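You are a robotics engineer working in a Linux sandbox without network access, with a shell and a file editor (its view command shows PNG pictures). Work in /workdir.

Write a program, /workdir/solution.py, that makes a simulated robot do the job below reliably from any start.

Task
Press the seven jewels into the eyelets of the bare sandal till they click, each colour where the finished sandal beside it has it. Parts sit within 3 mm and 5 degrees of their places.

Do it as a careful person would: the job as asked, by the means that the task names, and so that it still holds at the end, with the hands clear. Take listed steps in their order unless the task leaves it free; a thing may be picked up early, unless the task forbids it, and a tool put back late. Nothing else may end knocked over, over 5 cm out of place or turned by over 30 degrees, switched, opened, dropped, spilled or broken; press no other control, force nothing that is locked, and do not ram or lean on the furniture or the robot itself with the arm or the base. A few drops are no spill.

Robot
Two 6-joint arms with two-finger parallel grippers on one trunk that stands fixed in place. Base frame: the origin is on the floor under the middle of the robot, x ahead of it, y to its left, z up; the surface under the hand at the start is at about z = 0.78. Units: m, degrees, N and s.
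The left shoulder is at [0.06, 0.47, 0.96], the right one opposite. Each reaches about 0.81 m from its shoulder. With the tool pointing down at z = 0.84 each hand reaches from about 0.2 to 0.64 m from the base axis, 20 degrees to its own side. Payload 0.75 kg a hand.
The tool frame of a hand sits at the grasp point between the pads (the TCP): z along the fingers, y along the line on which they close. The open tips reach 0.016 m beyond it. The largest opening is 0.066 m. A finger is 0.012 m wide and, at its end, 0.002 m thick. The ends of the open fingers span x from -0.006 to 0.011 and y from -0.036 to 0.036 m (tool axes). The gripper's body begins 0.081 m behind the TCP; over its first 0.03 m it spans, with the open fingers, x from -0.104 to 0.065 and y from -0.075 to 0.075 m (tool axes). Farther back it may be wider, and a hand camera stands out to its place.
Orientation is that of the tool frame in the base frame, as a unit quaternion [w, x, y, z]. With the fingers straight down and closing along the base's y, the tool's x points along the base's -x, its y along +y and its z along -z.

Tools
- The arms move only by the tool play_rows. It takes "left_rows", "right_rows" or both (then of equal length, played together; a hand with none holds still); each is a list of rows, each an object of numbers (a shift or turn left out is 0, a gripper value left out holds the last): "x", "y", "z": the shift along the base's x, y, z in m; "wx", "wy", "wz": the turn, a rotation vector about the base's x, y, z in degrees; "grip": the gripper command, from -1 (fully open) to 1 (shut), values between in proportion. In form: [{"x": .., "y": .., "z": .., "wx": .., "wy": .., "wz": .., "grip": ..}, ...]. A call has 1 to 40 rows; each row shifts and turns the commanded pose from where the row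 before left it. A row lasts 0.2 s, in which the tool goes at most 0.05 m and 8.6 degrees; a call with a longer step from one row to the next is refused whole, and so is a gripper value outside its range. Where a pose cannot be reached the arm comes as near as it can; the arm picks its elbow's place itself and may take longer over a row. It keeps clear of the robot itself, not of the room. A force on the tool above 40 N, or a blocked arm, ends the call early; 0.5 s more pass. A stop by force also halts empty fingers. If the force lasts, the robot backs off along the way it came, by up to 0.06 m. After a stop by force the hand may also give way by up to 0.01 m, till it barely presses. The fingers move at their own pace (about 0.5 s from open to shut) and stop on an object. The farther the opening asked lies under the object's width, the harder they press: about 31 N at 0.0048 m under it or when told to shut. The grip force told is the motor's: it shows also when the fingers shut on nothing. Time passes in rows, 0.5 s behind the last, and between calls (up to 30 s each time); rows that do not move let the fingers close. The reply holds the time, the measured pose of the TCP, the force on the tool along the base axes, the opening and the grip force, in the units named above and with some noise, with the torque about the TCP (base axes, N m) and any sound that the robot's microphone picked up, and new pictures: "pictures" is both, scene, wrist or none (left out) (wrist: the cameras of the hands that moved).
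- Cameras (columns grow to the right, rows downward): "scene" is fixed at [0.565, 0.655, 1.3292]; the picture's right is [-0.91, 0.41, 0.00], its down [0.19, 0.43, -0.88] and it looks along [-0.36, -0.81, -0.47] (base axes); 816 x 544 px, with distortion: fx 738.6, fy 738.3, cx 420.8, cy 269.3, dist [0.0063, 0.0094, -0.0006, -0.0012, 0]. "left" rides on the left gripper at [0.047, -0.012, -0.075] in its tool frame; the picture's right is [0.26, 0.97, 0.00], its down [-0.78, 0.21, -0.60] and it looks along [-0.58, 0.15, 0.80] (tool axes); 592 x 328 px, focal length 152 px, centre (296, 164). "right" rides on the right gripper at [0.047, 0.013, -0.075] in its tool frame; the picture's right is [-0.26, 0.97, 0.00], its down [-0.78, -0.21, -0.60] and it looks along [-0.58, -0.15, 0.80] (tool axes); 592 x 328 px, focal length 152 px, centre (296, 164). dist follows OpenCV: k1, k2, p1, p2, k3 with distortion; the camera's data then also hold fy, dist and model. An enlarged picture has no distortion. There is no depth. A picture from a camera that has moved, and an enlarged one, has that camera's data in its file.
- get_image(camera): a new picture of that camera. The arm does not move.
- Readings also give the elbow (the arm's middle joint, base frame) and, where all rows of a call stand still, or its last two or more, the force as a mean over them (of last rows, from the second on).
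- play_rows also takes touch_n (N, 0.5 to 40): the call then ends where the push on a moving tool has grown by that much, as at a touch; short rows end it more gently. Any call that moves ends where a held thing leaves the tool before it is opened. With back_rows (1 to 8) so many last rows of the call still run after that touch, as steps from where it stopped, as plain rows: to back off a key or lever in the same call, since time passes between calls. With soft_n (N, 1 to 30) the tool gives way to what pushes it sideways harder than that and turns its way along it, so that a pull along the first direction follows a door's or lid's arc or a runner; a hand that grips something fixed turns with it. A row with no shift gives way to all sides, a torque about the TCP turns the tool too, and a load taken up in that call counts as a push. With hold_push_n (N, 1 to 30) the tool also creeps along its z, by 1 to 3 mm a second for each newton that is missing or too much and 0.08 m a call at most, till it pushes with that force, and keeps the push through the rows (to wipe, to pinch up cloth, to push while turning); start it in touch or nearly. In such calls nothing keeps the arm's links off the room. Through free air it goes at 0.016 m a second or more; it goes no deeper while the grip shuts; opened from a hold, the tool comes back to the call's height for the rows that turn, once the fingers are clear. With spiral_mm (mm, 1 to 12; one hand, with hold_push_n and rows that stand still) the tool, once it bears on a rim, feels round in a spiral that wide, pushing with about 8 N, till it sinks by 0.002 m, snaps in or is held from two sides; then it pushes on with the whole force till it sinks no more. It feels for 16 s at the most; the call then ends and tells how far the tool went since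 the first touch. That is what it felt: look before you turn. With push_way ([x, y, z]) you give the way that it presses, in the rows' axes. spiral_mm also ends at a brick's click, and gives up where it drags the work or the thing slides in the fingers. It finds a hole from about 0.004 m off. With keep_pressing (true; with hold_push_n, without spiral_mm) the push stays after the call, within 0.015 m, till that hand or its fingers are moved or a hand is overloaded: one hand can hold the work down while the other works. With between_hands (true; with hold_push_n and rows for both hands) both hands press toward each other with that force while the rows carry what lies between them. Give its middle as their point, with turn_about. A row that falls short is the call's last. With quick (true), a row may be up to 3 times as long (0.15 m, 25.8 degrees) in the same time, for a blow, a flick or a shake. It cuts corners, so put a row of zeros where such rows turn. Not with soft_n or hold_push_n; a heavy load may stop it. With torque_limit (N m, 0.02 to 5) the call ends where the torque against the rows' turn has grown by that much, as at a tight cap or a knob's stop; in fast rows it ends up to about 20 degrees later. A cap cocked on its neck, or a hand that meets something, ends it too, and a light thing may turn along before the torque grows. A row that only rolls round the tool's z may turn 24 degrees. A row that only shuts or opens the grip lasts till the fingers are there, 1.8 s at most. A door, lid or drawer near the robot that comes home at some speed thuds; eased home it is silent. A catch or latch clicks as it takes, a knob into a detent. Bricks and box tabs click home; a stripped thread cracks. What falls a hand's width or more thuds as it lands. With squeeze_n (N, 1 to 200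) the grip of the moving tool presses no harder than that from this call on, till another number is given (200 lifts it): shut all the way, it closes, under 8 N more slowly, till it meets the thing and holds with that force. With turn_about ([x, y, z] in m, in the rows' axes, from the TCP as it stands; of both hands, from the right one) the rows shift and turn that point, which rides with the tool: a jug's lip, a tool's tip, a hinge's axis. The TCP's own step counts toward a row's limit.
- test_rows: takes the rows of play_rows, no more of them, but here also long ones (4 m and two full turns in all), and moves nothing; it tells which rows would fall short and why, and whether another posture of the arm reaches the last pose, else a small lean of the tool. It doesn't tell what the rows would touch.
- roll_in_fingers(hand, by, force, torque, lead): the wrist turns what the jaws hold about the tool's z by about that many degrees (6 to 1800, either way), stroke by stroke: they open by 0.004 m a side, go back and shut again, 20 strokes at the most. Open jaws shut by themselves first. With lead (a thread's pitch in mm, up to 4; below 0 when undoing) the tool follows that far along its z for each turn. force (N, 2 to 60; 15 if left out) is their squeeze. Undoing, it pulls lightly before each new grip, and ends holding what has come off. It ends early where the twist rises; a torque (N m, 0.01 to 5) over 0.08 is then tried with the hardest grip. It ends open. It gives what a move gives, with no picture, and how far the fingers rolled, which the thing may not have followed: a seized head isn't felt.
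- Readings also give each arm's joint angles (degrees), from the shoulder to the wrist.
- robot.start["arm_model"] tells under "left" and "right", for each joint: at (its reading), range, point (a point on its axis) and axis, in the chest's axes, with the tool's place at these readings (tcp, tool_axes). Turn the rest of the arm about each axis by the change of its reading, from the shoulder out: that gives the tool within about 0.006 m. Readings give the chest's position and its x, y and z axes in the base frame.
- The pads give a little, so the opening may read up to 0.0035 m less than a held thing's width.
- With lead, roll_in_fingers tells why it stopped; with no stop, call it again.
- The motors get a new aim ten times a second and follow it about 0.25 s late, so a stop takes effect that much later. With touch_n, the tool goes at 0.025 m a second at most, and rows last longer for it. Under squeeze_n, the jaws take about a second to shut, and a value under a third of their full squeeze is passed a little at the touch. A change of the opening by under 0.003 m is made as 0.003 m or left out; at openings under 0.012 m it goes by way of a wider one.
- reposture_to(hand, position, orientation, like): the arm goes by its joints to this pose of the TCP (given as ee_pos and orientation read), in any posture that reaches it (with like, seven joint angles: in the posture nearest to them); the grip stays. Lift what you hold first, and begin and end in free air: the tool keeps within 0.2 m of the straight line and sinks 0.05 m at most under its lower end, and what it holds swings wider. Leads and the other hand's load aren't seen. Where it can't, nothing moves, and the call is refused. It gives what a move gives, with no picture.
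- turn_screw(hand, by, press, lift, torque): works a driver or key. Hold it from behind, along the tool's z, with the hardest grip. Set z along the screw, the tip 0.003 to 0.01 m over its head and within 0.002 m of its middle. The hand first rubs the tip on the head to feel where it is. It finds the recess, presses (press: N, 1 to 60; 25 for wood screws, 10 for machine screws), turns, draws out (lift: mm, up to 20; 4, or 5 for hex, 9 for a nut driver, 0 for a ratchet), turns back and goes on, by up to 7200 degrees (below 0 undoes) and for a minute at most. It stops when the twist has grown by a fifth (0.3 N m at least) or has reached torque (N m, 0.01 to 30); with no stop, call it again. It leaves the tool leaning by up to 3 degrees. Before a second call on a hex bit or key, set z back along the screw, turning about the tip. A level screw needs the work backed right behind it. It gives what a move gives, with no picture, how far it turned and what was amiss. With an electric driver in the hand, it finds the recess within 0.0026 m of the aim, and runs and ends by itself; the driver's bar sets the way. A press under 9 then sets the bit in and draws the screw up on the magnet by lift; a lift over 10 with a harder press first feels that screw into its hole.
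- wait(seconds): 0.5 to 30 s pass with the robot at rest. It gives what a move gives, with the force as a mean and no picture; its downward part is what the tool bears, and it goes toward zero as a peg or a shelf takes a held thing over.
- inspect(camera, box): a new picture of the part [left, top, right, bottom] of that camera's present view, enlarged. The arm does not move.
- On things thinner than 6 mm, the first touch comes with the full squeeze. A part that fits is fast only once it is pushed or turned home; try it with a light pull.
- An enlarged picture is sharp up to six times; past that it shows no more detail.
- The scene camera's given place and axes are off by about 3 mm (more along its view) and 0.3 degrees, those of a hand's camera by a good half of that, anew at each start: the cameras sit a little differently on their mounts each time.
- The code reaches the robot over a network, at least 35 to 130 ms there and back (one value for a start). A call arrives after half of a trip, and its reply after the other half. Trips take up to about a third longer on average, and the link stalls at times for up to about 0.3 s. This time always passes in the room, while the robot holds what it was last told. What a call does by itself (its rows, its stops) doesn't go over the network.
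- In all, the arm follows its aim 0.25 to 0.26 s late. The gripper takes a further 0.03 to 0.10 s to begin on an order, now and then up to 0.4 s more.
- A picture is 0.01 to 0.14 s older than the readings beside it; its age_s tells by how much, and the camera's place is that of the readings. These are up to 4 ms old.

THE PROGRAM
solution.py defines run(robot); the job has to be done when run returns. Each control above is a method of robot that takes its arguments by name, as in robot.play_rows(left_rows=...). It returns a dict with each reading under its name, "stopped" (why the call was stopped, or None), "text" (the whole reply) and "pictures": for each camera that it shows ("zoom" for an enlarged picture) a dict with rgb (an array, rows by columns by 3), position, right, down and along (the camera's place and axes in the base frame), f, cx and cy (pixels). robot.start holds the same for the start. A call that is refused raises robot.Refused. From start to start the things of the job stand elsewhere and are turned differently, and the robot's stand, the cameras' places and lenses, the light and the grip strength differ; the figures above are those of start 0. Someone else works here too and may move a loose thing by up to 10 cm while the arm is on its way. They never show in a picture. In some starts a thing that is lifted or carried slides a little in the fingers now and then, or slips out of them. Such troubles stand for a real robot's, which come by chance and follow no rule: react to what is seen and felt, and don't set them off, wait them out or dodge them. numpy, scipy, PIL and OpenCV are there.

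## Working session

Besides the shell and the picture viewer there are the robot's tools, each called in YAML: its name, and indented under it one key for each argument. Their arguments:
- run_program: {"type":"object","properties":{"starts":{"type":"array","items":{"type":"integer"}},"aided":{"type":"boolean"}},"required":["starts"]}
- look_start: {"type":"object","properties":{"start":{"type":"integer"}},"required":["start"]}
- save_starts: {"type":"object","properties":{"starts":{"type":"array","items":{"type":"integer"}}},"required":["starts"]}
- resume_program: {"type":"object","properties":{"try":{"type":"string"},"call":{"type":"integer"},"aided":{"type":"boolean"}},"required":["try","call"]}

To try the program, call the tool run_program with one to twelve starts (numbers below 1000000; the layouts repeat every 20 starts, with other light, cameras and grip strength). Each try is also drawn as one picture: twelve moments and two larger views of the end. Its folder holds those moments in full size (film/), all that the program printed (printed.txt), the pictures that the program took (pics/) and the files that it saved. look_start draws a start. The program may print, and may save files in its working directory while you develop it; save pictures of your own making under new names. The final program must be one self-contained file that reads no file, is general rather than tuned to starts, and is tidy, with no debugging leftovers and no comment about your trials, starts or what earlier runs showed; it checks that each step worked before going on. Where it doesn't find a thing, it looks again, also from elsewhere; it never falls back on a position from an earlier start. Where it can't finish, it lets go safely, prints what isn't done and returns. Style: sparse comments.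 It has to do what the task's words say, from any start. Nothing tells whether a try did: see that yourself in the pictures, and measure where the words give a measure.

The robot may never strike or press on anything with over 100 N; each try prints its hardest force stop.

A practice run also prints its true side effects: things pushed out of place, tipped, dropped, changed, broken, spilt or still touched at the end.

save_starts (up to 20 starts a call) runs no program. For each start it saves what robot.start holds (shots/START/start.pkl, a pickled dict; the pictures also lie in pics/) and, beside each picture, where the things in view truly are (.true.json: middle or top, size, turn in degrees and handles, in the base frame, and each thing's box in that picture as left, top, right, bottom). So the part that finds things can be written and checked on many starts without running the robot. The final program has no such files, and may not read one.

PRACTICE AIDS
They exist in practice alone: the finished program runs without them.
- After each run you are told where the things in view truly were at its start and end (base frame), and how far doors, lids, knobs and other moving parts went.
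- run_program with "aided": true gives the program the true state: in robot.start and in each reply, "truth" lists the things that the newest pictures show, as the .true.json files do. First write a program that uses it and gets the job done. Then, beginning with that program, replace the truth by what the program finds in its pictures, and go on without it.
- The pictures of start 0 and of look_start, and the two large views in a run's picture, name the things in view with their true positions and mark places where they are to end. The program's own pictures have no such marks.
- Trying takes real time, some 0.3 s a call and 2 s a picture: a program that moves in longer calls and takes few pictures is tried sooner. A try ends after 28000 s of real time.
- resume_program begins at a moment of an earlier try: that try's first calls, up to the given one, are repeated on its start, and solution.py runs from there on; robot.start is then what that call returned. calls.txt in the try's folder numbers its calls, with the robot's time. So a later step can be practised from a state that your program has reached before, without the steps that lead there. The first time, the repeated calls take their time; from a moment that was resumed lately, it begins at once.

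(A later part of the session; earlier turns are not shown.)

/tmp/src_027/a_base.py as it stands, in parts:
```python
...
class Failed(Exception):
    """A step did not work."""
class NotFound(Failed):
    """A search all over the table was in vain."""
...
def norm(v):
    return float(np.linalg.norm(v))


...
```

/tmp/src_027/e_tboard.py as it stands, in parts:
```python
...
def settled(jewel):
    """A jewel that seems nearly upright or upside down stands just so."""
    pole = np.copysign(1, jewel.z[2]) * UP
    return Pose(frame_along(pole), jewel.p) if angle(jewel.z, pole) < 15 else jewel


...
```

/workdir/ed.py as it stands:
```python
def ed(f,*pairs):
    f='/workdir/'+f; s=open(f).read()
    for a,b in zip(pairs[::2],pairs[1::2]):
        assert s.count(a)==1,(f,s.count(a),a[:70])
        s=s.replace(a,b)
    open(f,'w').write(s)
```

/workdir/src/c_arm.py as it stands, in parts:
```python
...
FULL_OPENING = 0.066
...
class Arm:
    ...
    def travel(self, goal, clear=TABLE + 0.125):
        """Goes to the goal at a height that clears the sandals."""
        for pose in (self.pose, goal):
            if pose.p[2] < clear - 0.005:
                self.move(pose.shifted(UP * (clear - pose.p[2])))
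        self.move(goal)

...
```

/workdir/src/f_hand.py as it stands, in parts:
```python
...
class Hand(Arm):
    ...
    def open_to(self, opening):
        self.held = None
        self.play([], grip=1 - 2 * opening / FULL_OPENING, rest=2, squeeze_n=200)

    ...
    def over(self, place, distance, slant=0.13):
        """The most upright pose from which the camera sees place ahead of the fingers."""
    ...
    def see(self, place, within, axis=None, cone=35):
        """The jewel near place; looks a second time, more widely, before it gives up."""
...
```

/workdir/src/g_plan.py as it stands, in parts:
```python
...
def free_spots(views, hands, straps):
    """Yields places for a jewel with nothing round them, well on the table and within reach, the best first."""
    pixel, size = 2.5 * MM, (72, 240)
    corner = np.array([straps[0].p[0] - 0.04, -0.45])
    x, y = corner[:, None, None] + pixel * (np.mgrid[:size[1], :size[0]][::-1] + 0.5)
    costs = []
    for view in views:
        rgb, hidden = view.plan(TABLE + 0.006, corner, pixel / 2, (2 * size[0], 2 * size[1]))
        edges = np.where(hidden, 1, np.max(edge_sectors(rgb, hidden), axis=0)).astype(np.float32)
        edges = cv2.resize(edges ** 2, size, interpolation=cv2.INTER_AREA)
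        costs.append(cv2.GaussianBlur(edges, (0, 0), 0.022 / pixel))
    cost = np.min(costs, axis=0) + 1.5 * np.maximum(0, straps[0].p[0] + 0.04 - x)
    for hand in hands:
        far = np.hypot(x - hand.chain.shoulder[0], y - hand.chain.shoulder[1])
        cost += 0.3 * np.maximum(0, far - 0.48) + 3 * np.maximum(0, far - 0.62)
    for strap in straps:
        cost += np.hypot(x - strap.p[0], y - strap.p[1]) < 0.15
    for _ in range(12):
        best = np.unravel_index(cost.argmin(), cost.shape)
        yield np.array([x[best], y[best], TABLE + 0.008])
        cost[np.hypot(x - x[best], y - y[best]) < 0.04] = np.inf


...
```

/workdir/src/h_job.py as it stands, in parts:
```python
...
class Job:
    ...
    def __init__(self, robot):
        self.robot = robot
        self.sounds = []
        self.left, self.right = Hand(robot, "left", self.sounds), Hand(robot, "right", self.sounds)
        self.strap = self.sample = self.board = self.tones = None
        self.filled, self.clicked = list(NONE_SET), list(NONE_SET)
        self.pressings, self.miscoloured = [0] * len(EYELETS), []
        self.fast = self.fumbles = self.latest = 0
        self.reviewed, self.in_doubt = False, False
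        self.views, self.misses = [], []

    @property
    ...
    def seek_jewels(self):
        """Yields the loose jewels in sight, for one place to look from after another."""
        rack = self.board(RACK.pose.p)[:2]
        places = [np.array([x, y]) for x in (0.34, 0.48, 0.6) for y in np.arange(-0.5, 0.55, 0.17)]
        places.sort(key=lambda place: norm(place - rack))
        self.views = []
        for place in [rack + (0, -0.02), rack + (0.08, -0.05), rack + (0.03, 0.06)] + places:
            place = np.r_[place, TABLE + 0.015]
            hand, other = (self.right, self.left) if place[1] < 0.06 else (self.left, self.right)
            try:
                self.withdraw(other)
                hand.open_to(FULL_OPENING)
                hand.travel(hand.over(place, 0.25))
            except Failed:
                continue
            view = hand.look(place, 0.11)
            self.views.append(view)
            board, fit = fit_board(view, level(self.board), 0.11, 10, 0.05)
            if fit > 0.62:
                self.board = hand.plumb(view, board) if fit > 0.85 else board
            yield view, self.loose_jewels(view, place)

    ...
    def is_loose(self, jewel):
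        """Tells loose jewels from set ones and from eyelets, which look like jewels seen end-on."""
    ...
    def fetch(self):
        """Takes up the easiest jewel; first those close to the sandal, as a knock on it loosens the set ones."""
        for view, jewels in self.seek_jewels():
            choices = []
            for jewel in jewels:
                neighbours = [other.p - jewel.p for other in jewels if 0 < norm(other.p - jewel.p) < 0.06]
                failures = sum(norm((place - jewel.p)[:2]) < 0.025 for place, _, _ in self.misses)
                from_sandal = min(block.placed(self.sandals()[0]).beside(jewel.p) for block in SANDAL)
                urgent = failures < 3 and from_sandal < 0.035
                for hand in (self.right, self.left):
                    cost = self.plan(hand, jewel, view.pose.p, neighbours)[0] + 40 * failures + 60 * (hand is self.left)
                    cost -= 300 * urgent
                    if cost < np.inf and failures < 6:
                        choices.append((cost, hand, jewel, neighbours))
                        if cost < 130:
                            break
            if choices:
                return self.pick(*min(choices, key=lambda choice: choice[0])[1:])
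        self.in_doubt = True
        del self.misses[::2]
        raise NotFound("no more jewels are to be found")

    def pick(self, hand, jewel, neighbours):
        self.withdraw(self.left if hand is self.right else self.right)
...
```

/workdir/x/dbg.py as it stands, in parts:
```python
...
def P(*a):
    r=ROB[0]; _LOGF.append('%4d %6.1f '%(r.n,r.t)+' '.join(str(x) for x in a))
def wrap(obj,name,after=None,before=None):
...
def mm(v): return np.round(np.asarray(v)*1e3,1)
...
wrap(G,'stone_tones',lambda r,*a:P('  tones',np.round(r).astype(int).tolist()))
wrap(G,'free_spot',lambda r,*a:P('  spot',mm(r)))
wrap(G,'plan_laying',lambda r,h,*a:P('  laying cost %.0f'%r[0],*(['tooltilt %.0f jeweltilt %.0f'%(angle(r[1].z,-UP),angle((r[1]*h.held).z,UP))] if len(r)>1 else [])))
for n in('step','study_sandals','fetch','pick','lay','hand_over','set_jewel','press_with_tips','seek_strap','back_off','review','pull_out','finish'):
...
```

View /workdir/v/m.png

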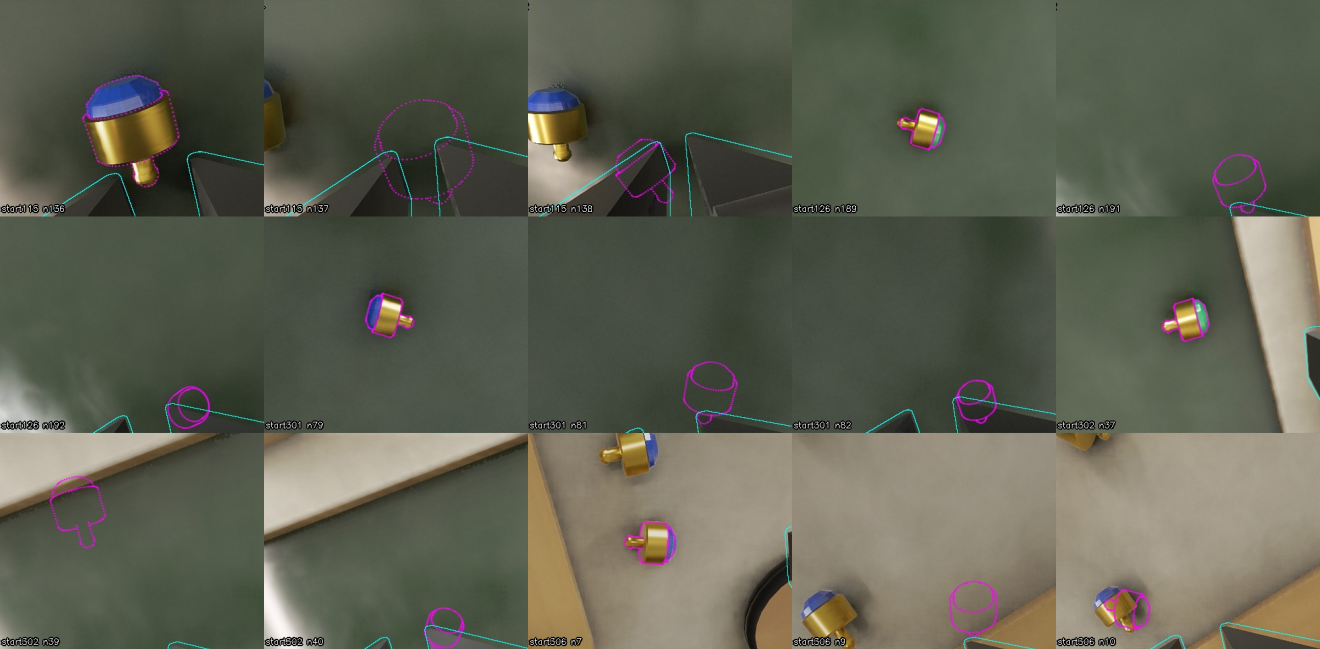

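```bash
cd /workdir; python3 - <<'E'
from ed import ed
ed('src/h_job.py',
'''        self.views, self.misses = [], []
''','''        self.views, self.misses, self.blanks = [], [], []
''',
'''                failures = sum(norm((place - jewel.p)[:2]) < 0.025 for place, _, _ in self.misses)
''','''                places = [place for place, _, _ in self.misses] + 2 * self.blanks
                failures = sum(norm((place - jewel.p)[:2]) < 0.025 for place in places)
''',
'''        del self.misses[::2]
        raise NotFound("no more jewels are to be found")

''','''        del self.misses[::2], self.blanks[::2]
        raise NotFound("no more jewels are to be found")

    def look_closely(self, hand, place):
        hand.open_to(FULL_OPENING)
        for distance, slant in ((0.11, 0.36), (0.13, 0.05)):
            hand.travel(hand.over(place, distance, slant))
            with contextlib.suppress(Failed):
                found = hand.see(place, 0.028)
                if self.is_loose(found):
                    return found
        self.blanks.append(place)
        raise Failed("no loose jewel lies there")

''',
'''        hand.open_to(FULL_OPENING)
        hand.travel(hand.over(jewel.p, 0.11, 0.36))
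        found = hand.see(jewel.p, 0.028)
        jewel = settled(found.pose)
        if not self.is_loose(found):
            raise Failed("that is no loose jewel")
''','''        found = self.look_closely(hand, jewel.p)
        jewel = settled(found.pose)
''')
ed('x/dbg.py',"wrap(G,'free_spot',lambda r,*a:P('  spot',mm(r)))\n","","wrap(G,'plan_laying',lambda r,h,*a:P('  laying cost","wrap(G,'plan_laying',lambda r,h,*a:P('  spot',mm(a[0])) or P('  laying cost")
E
awk 'length>120{print FILENAME": "FNR}' src/*.py; cat src/b_view.py | sed -n 1,100p; cat src/d_jewel.py | sed -n 140,170p; cat src/e_tboard.py | sed -n 40,90p
```

```text
# ---------------------------------------------------------------- pictures

def plain_tones(rgb, light):
    return rgb @ np.float32([[0.15, 0.15, 0.08], [0.8, -0.8, 0.0], [0.4, 0.4, -0.8]]).T / (light[..., None] + 40)


def ratio_tones(rgb, light):
    """Brass that mirrors a dark ground keeps its outline only in the ratios of the colours."""
    return np.log(rgb + 15) @ np.float32([[0.08, 0.08, 0.04], [0.6, -0.6, 0.0], [0.24, 0.36, -0.6]]).T


class View:
    """A picture with its camera's pose, and a mask of what the own fingers hide."""

    def __init__(self, rgb, f, centre, pose):
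        self.f, self.c, self.pose = float(f), np.array(centre, float), pose
        self.rgb = cv2.GaussianBlur(rgb.astype(np.float32), (0, 0), 0.7)
        self.size = np.array(rgb.shape[1::-1])
        self.hidden = np.zeros(rgb.shape[:2], np.uint8)
        self.tones = plain_tones

    def project(self, X):
        d = (np.asarray(X) - self.pose.p) @ self.pose.R
        return d[..., :2] / np.maximum(d[..., 2:], 1e-4) * self.f + self.c

    def depth(self, X):
        return (np.asarray(X) - self.pose.p) @ self.pose.z

    def ray(self, uv):
        d = (np.asarray(uv, float) - self.c) / self.f
        return unit(np.concatenate([d, np.ones_like(d[..., :1])], -1) @ self.pose.R.T)

    def on_level(self, uv, z):
        d = self.ray(uv)
        return self.pose.p + d * (z - self.pose.p[2]) / np.minimum(d[..., 2:], -0.05)

    def sample(self, uv, image=None):
        uv = np.asarray(uv, np.float32) - 0.5
        flat = uv if uv.ndim == 3 else uv.reshape(1, -1, 2)
        out = cv2.remap(self.rgb if image is None else image, flat, None, cv2.INTER_LINEAR,
                        borderMode=cv2.BORDER_REPLICATE)
        return out if uv.ndim == 3 else out[0]

    def sees(self, uv, margin=2):
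        inside = ((uv > margin) & (uv < self.size - margin)).all(-1)
        ij = np.clip(uv, 0, self.size - 1).astype(int)
        return inside & (self.hidden[ij[..., 1], ij[..., 0]] == 0)

    def hide(self, corners, margin=1.0 * MM):
        hull = cv2.convexHull(np.clip(self.project(corners), -2e4, 2e4).astype(np.int32))
        cv2.fillConvexPoly(self.hidden, hull, 1)
        cv2.polylines(self.hidden, [hull], True, 1, int(2 * margin * self.f / max(self.depth(corners).max(), 0.02)) + 1)

    def warped(self, homography, size):
        """Picture and mask of what is unseen, for a mapping from new pixels to own ones."""
        half = np.array([[1, 0, 0.5], [0, 1, 0.5], [0, 0, 1]])
        H = np.linalg.inv(half) @ homography @ half
        flags = cv2.INTER_LINEAR | cv2.WARP_INVERSE_MAP
        rgb = cv2.warpPerspective(self.rgb, H, size, flags=flags, borderMode=cv2.BORDER_REPLICATE)
        return rgb, cv2.warpPerspective(self.hidden, H, size, flags=flags, borderValue=1)

    def matrix(self):
        return np.array([[self.f, 0, self.c[0]], [0, self.f, self.c[1]], [0, 0, 1]])

    def facing(self, X, metres_a_pixel, side):
        """The surroundings of X as a camera pointed straight at it would show them."""
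        d = X - self.pose.p
        pose = Pose(frame_along(d, self.pose.R[:, 0]), self.pose.p)
        f = norm(d) / metres_a_pixel
        K = np.array([[f, 0, side / 2], [0, f, side / 2], [0, 0, 1]])
        shrink = self.f / self.depth(X) * metres_a_pixel
        source = self
        if shrink > 1.5:
            source = View(cv2.GaussianBlur(self.rgb, (0, 0), 0.35 * shrink), self.f, self.c, self.pose)
            source.hidden = self.hidden
        rgb, hidden = source.warped(self.matrix() @ self.pose.R.T @ pose.R @ np.linalg.inv(K), (side, side))
        out = View(rgb, f, (side / 2, side / 2), pose)
        out.rgb, out.hidden = rgb, hidden
        return out

    def plan(self, z, corner, metres_a_pixel, size):
        """Top view of the level z; columns run along x and rows along y."""
        M = np.array([[metres_a_pixel, 0, corner[0]], [0, metres_a_pixel, corner[1]], [0, 0, z]])
        M[:, 2] -= self.pose.p
        rgb, hidden = self.warped(self.matrix() @ self.pose.R.T @ M, size)
        j, i = np.meshgrid(np.arange(size[0]), np.arange(size[1]))
        ahead = self.pose.z @ M
        return rgb, (hidden > 0) | (ahead[0] * j + ahead[1] * i + ahead[2] < 0.02)


def nearest_edges(view, X, tangent, reach):
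    """For outline points: pixel, normal, offset of the best colour edge along it, and its strength."""
    uv = view.project(X)
    t = unit(view.project(X + 1e-4 * tangent) - uv)
    n = np.column_stack([-t[:, 1], t[:, 0]])
    step = max(0.5, reach / 10)
    s = np.arange(-reach - step, reach + 1.01 * step, step)
    at = uv[:, None] + n[:, None] * s[None, :, None]
def find_jewel(view, place, within, axis=None, cone=180):
    """The jewel near place that fits best. Seen end-on or poorly, it is taken to lean as expected."""
    def best_of(starts, lean, *reaches):
        jewels = [Jewel(view, start, 0.015, lean, *reaches) for start in starts]
        for jewel in jewels:
            jewel.score -= 10 * max(0.0, abs(view.depth(jewel.pose.p) - view.depth(place)) - within - 0.012)
        return max(jewels, key=lambda jewel: jewel.score)

    def at_best_distance(jewel):
        while 0.2 < jewel.score < 0.9 and view.depth(place) < 0.25:
            starts = [jewel.pose.shifted(share * (jewel.pose.p - view.pose.p)) for share in (-0.14, -0.07, 0.07, 0.14)]
            other = best_of(starts, jewel.lean, (1.2, 1.0, 0.8, 0.6, 0.4, 0.4))
            if other.score < jewel.score + 0.03:
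                return other if other.score > jewel.score else jewel
            jewel = other
        return jewel

    guesses = jewel_guesses(view, place, within, axis, cone)
    if not guesses:
        return None
    best = at_best_distance(best_of(guesses, 0.5))
    for expected in (UP, -UP) if axis is None else (axis,):
        aslant = 90 - abs(90 - angle(expected, view.pose.p - place))
        favour = 0.0018 * (50 - aslant) * (aslant < 40) + 0.08 * (axis is not None and best.score < 0.66)
        if favour and any(angle(guess.z, expected) < 40 for guess in guesses):
            for guess in jewel_guesses(view, place, within, expected, 14, 1):
                jewel = at_best_distance(best_of([Pose(frame_along(expected), guess.p)], 0.002))
                if jewel.score > best.score - favour:
                    return jewel
    return best
def fit_board(view, guess, within, swing, lean):
    """The board's pose, sought that far round the guess and turned by up to swing degrees, and how well it fits."""
    pixel = 0.008 * max(view.pose.p[2] - TABLE, 0.15)
    middle = view.on_level(view.size / 2, guess.p[2])
    reach, side = int(within / pixel), int(0.16 / pixel) * 2
    corner = middle[:2] - pixel * (side / 2 + reach)
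    X, T, _ = BOARD_LINES
    levels = {z: edge_sectors(*view.plan(guess.p[2] + z, corner, pixel, (side + 2 * reach,) * 2)) for z in set(X[:, 2])}
    levels = {z: [cv2.GaussianBlur(edges - 0.25, (0, 0), 1.2) for edges in sectors] for z, sectors in levels.items()}
    options = []
    for yaw in range(-swing, swing + 1, 2):
        pose = guess * RACK.pose * Pose(about(UP, yaw)) * RACK.pose.inv()
        pixels = ((pose(X)[:, :2] - corner) / pixel).astype(int) - reach
        score = np.zeros((2 * reach, 2 * reach), np.float32)
        for (u, v), sector, z in zip(pixels, sector_of(T @ pose.R.T), X[:, 2]):
            if 0 <= min(u, v) and max(u, v) < side:
                score += levels[z][sector][v:v + 2 * reach, u:u + 2 * reach]
        _, best, _, at = cv2.minMaxLoc(score)
        options.append((best, pose.shifted(np.r_[(np.array(at) - reach) * pixel, 0])))
    pose = max(options, key=lambda option: option[0])[1]
    return fit_outline(view, lambda eye: BOARD_LINES, pose, [0.01] * 3 + [lean] * 3, [8, 6, 5, 4, 3, 2, 2])


def settled(jewel):
    """A jewel that seems nearly upright or upside down stands just so."""
    pole = np.copysign(1, jewel.z[2]) * UP
    return Pose(frame_along(pole), jewel.p) if angle(jewel.z, pole) < 15 else jewel


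def lowest(jewel):
    """Height of what the jewel lies on, or of the rim of the hole that it stands in."""
    if angle(jewel.z, UP) < 25:
        return jewel.p[2] - HALF_CUP
    return jewel.p[2] - extent(-jewel.z[2])


def blocks_round(jewel, eye, blocks):
    """The blocks that rise above a jewel's ground, moved along the line of sight till it rests on that ground."""
    sight, places = unit(jewel.p - eye), []
    for ground in blocks:
        depth = (jewel.p[2] - lowest(jewel) - ground.pose.inv()(jewel.p)[2]) / (sight @ ground.pose.z)
        place = jewel.p + depth * sight
        higher = [block for block in blocks if ground.pose.inv()(block.pose.p)[2] > 3 * MM]
        amiss = max([0.0, ground.beside(place)] + [4 * MM - block.beside(place) for block in higher])
        places.append((abs(depth) + 6 * amiss, jewel.p - place, higher))
    _, shift, higher = min(places, key=lambda item: item[0])
    return [block.placed(Pose(p=shift)) for block in higher]
```

```bash
cd /workdir; python3 - <<'E'
from ed import ed
ed('src/g_plan.py','''    costs = []
    for view in views:''','''    costs = [np.ones_like(x)]
    for view in views:''')
E
python3 build.py x/dbg.py; rm -rf /tmp/src_033; cp -r src /tmp/src_033
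```

```text
(no output)
```

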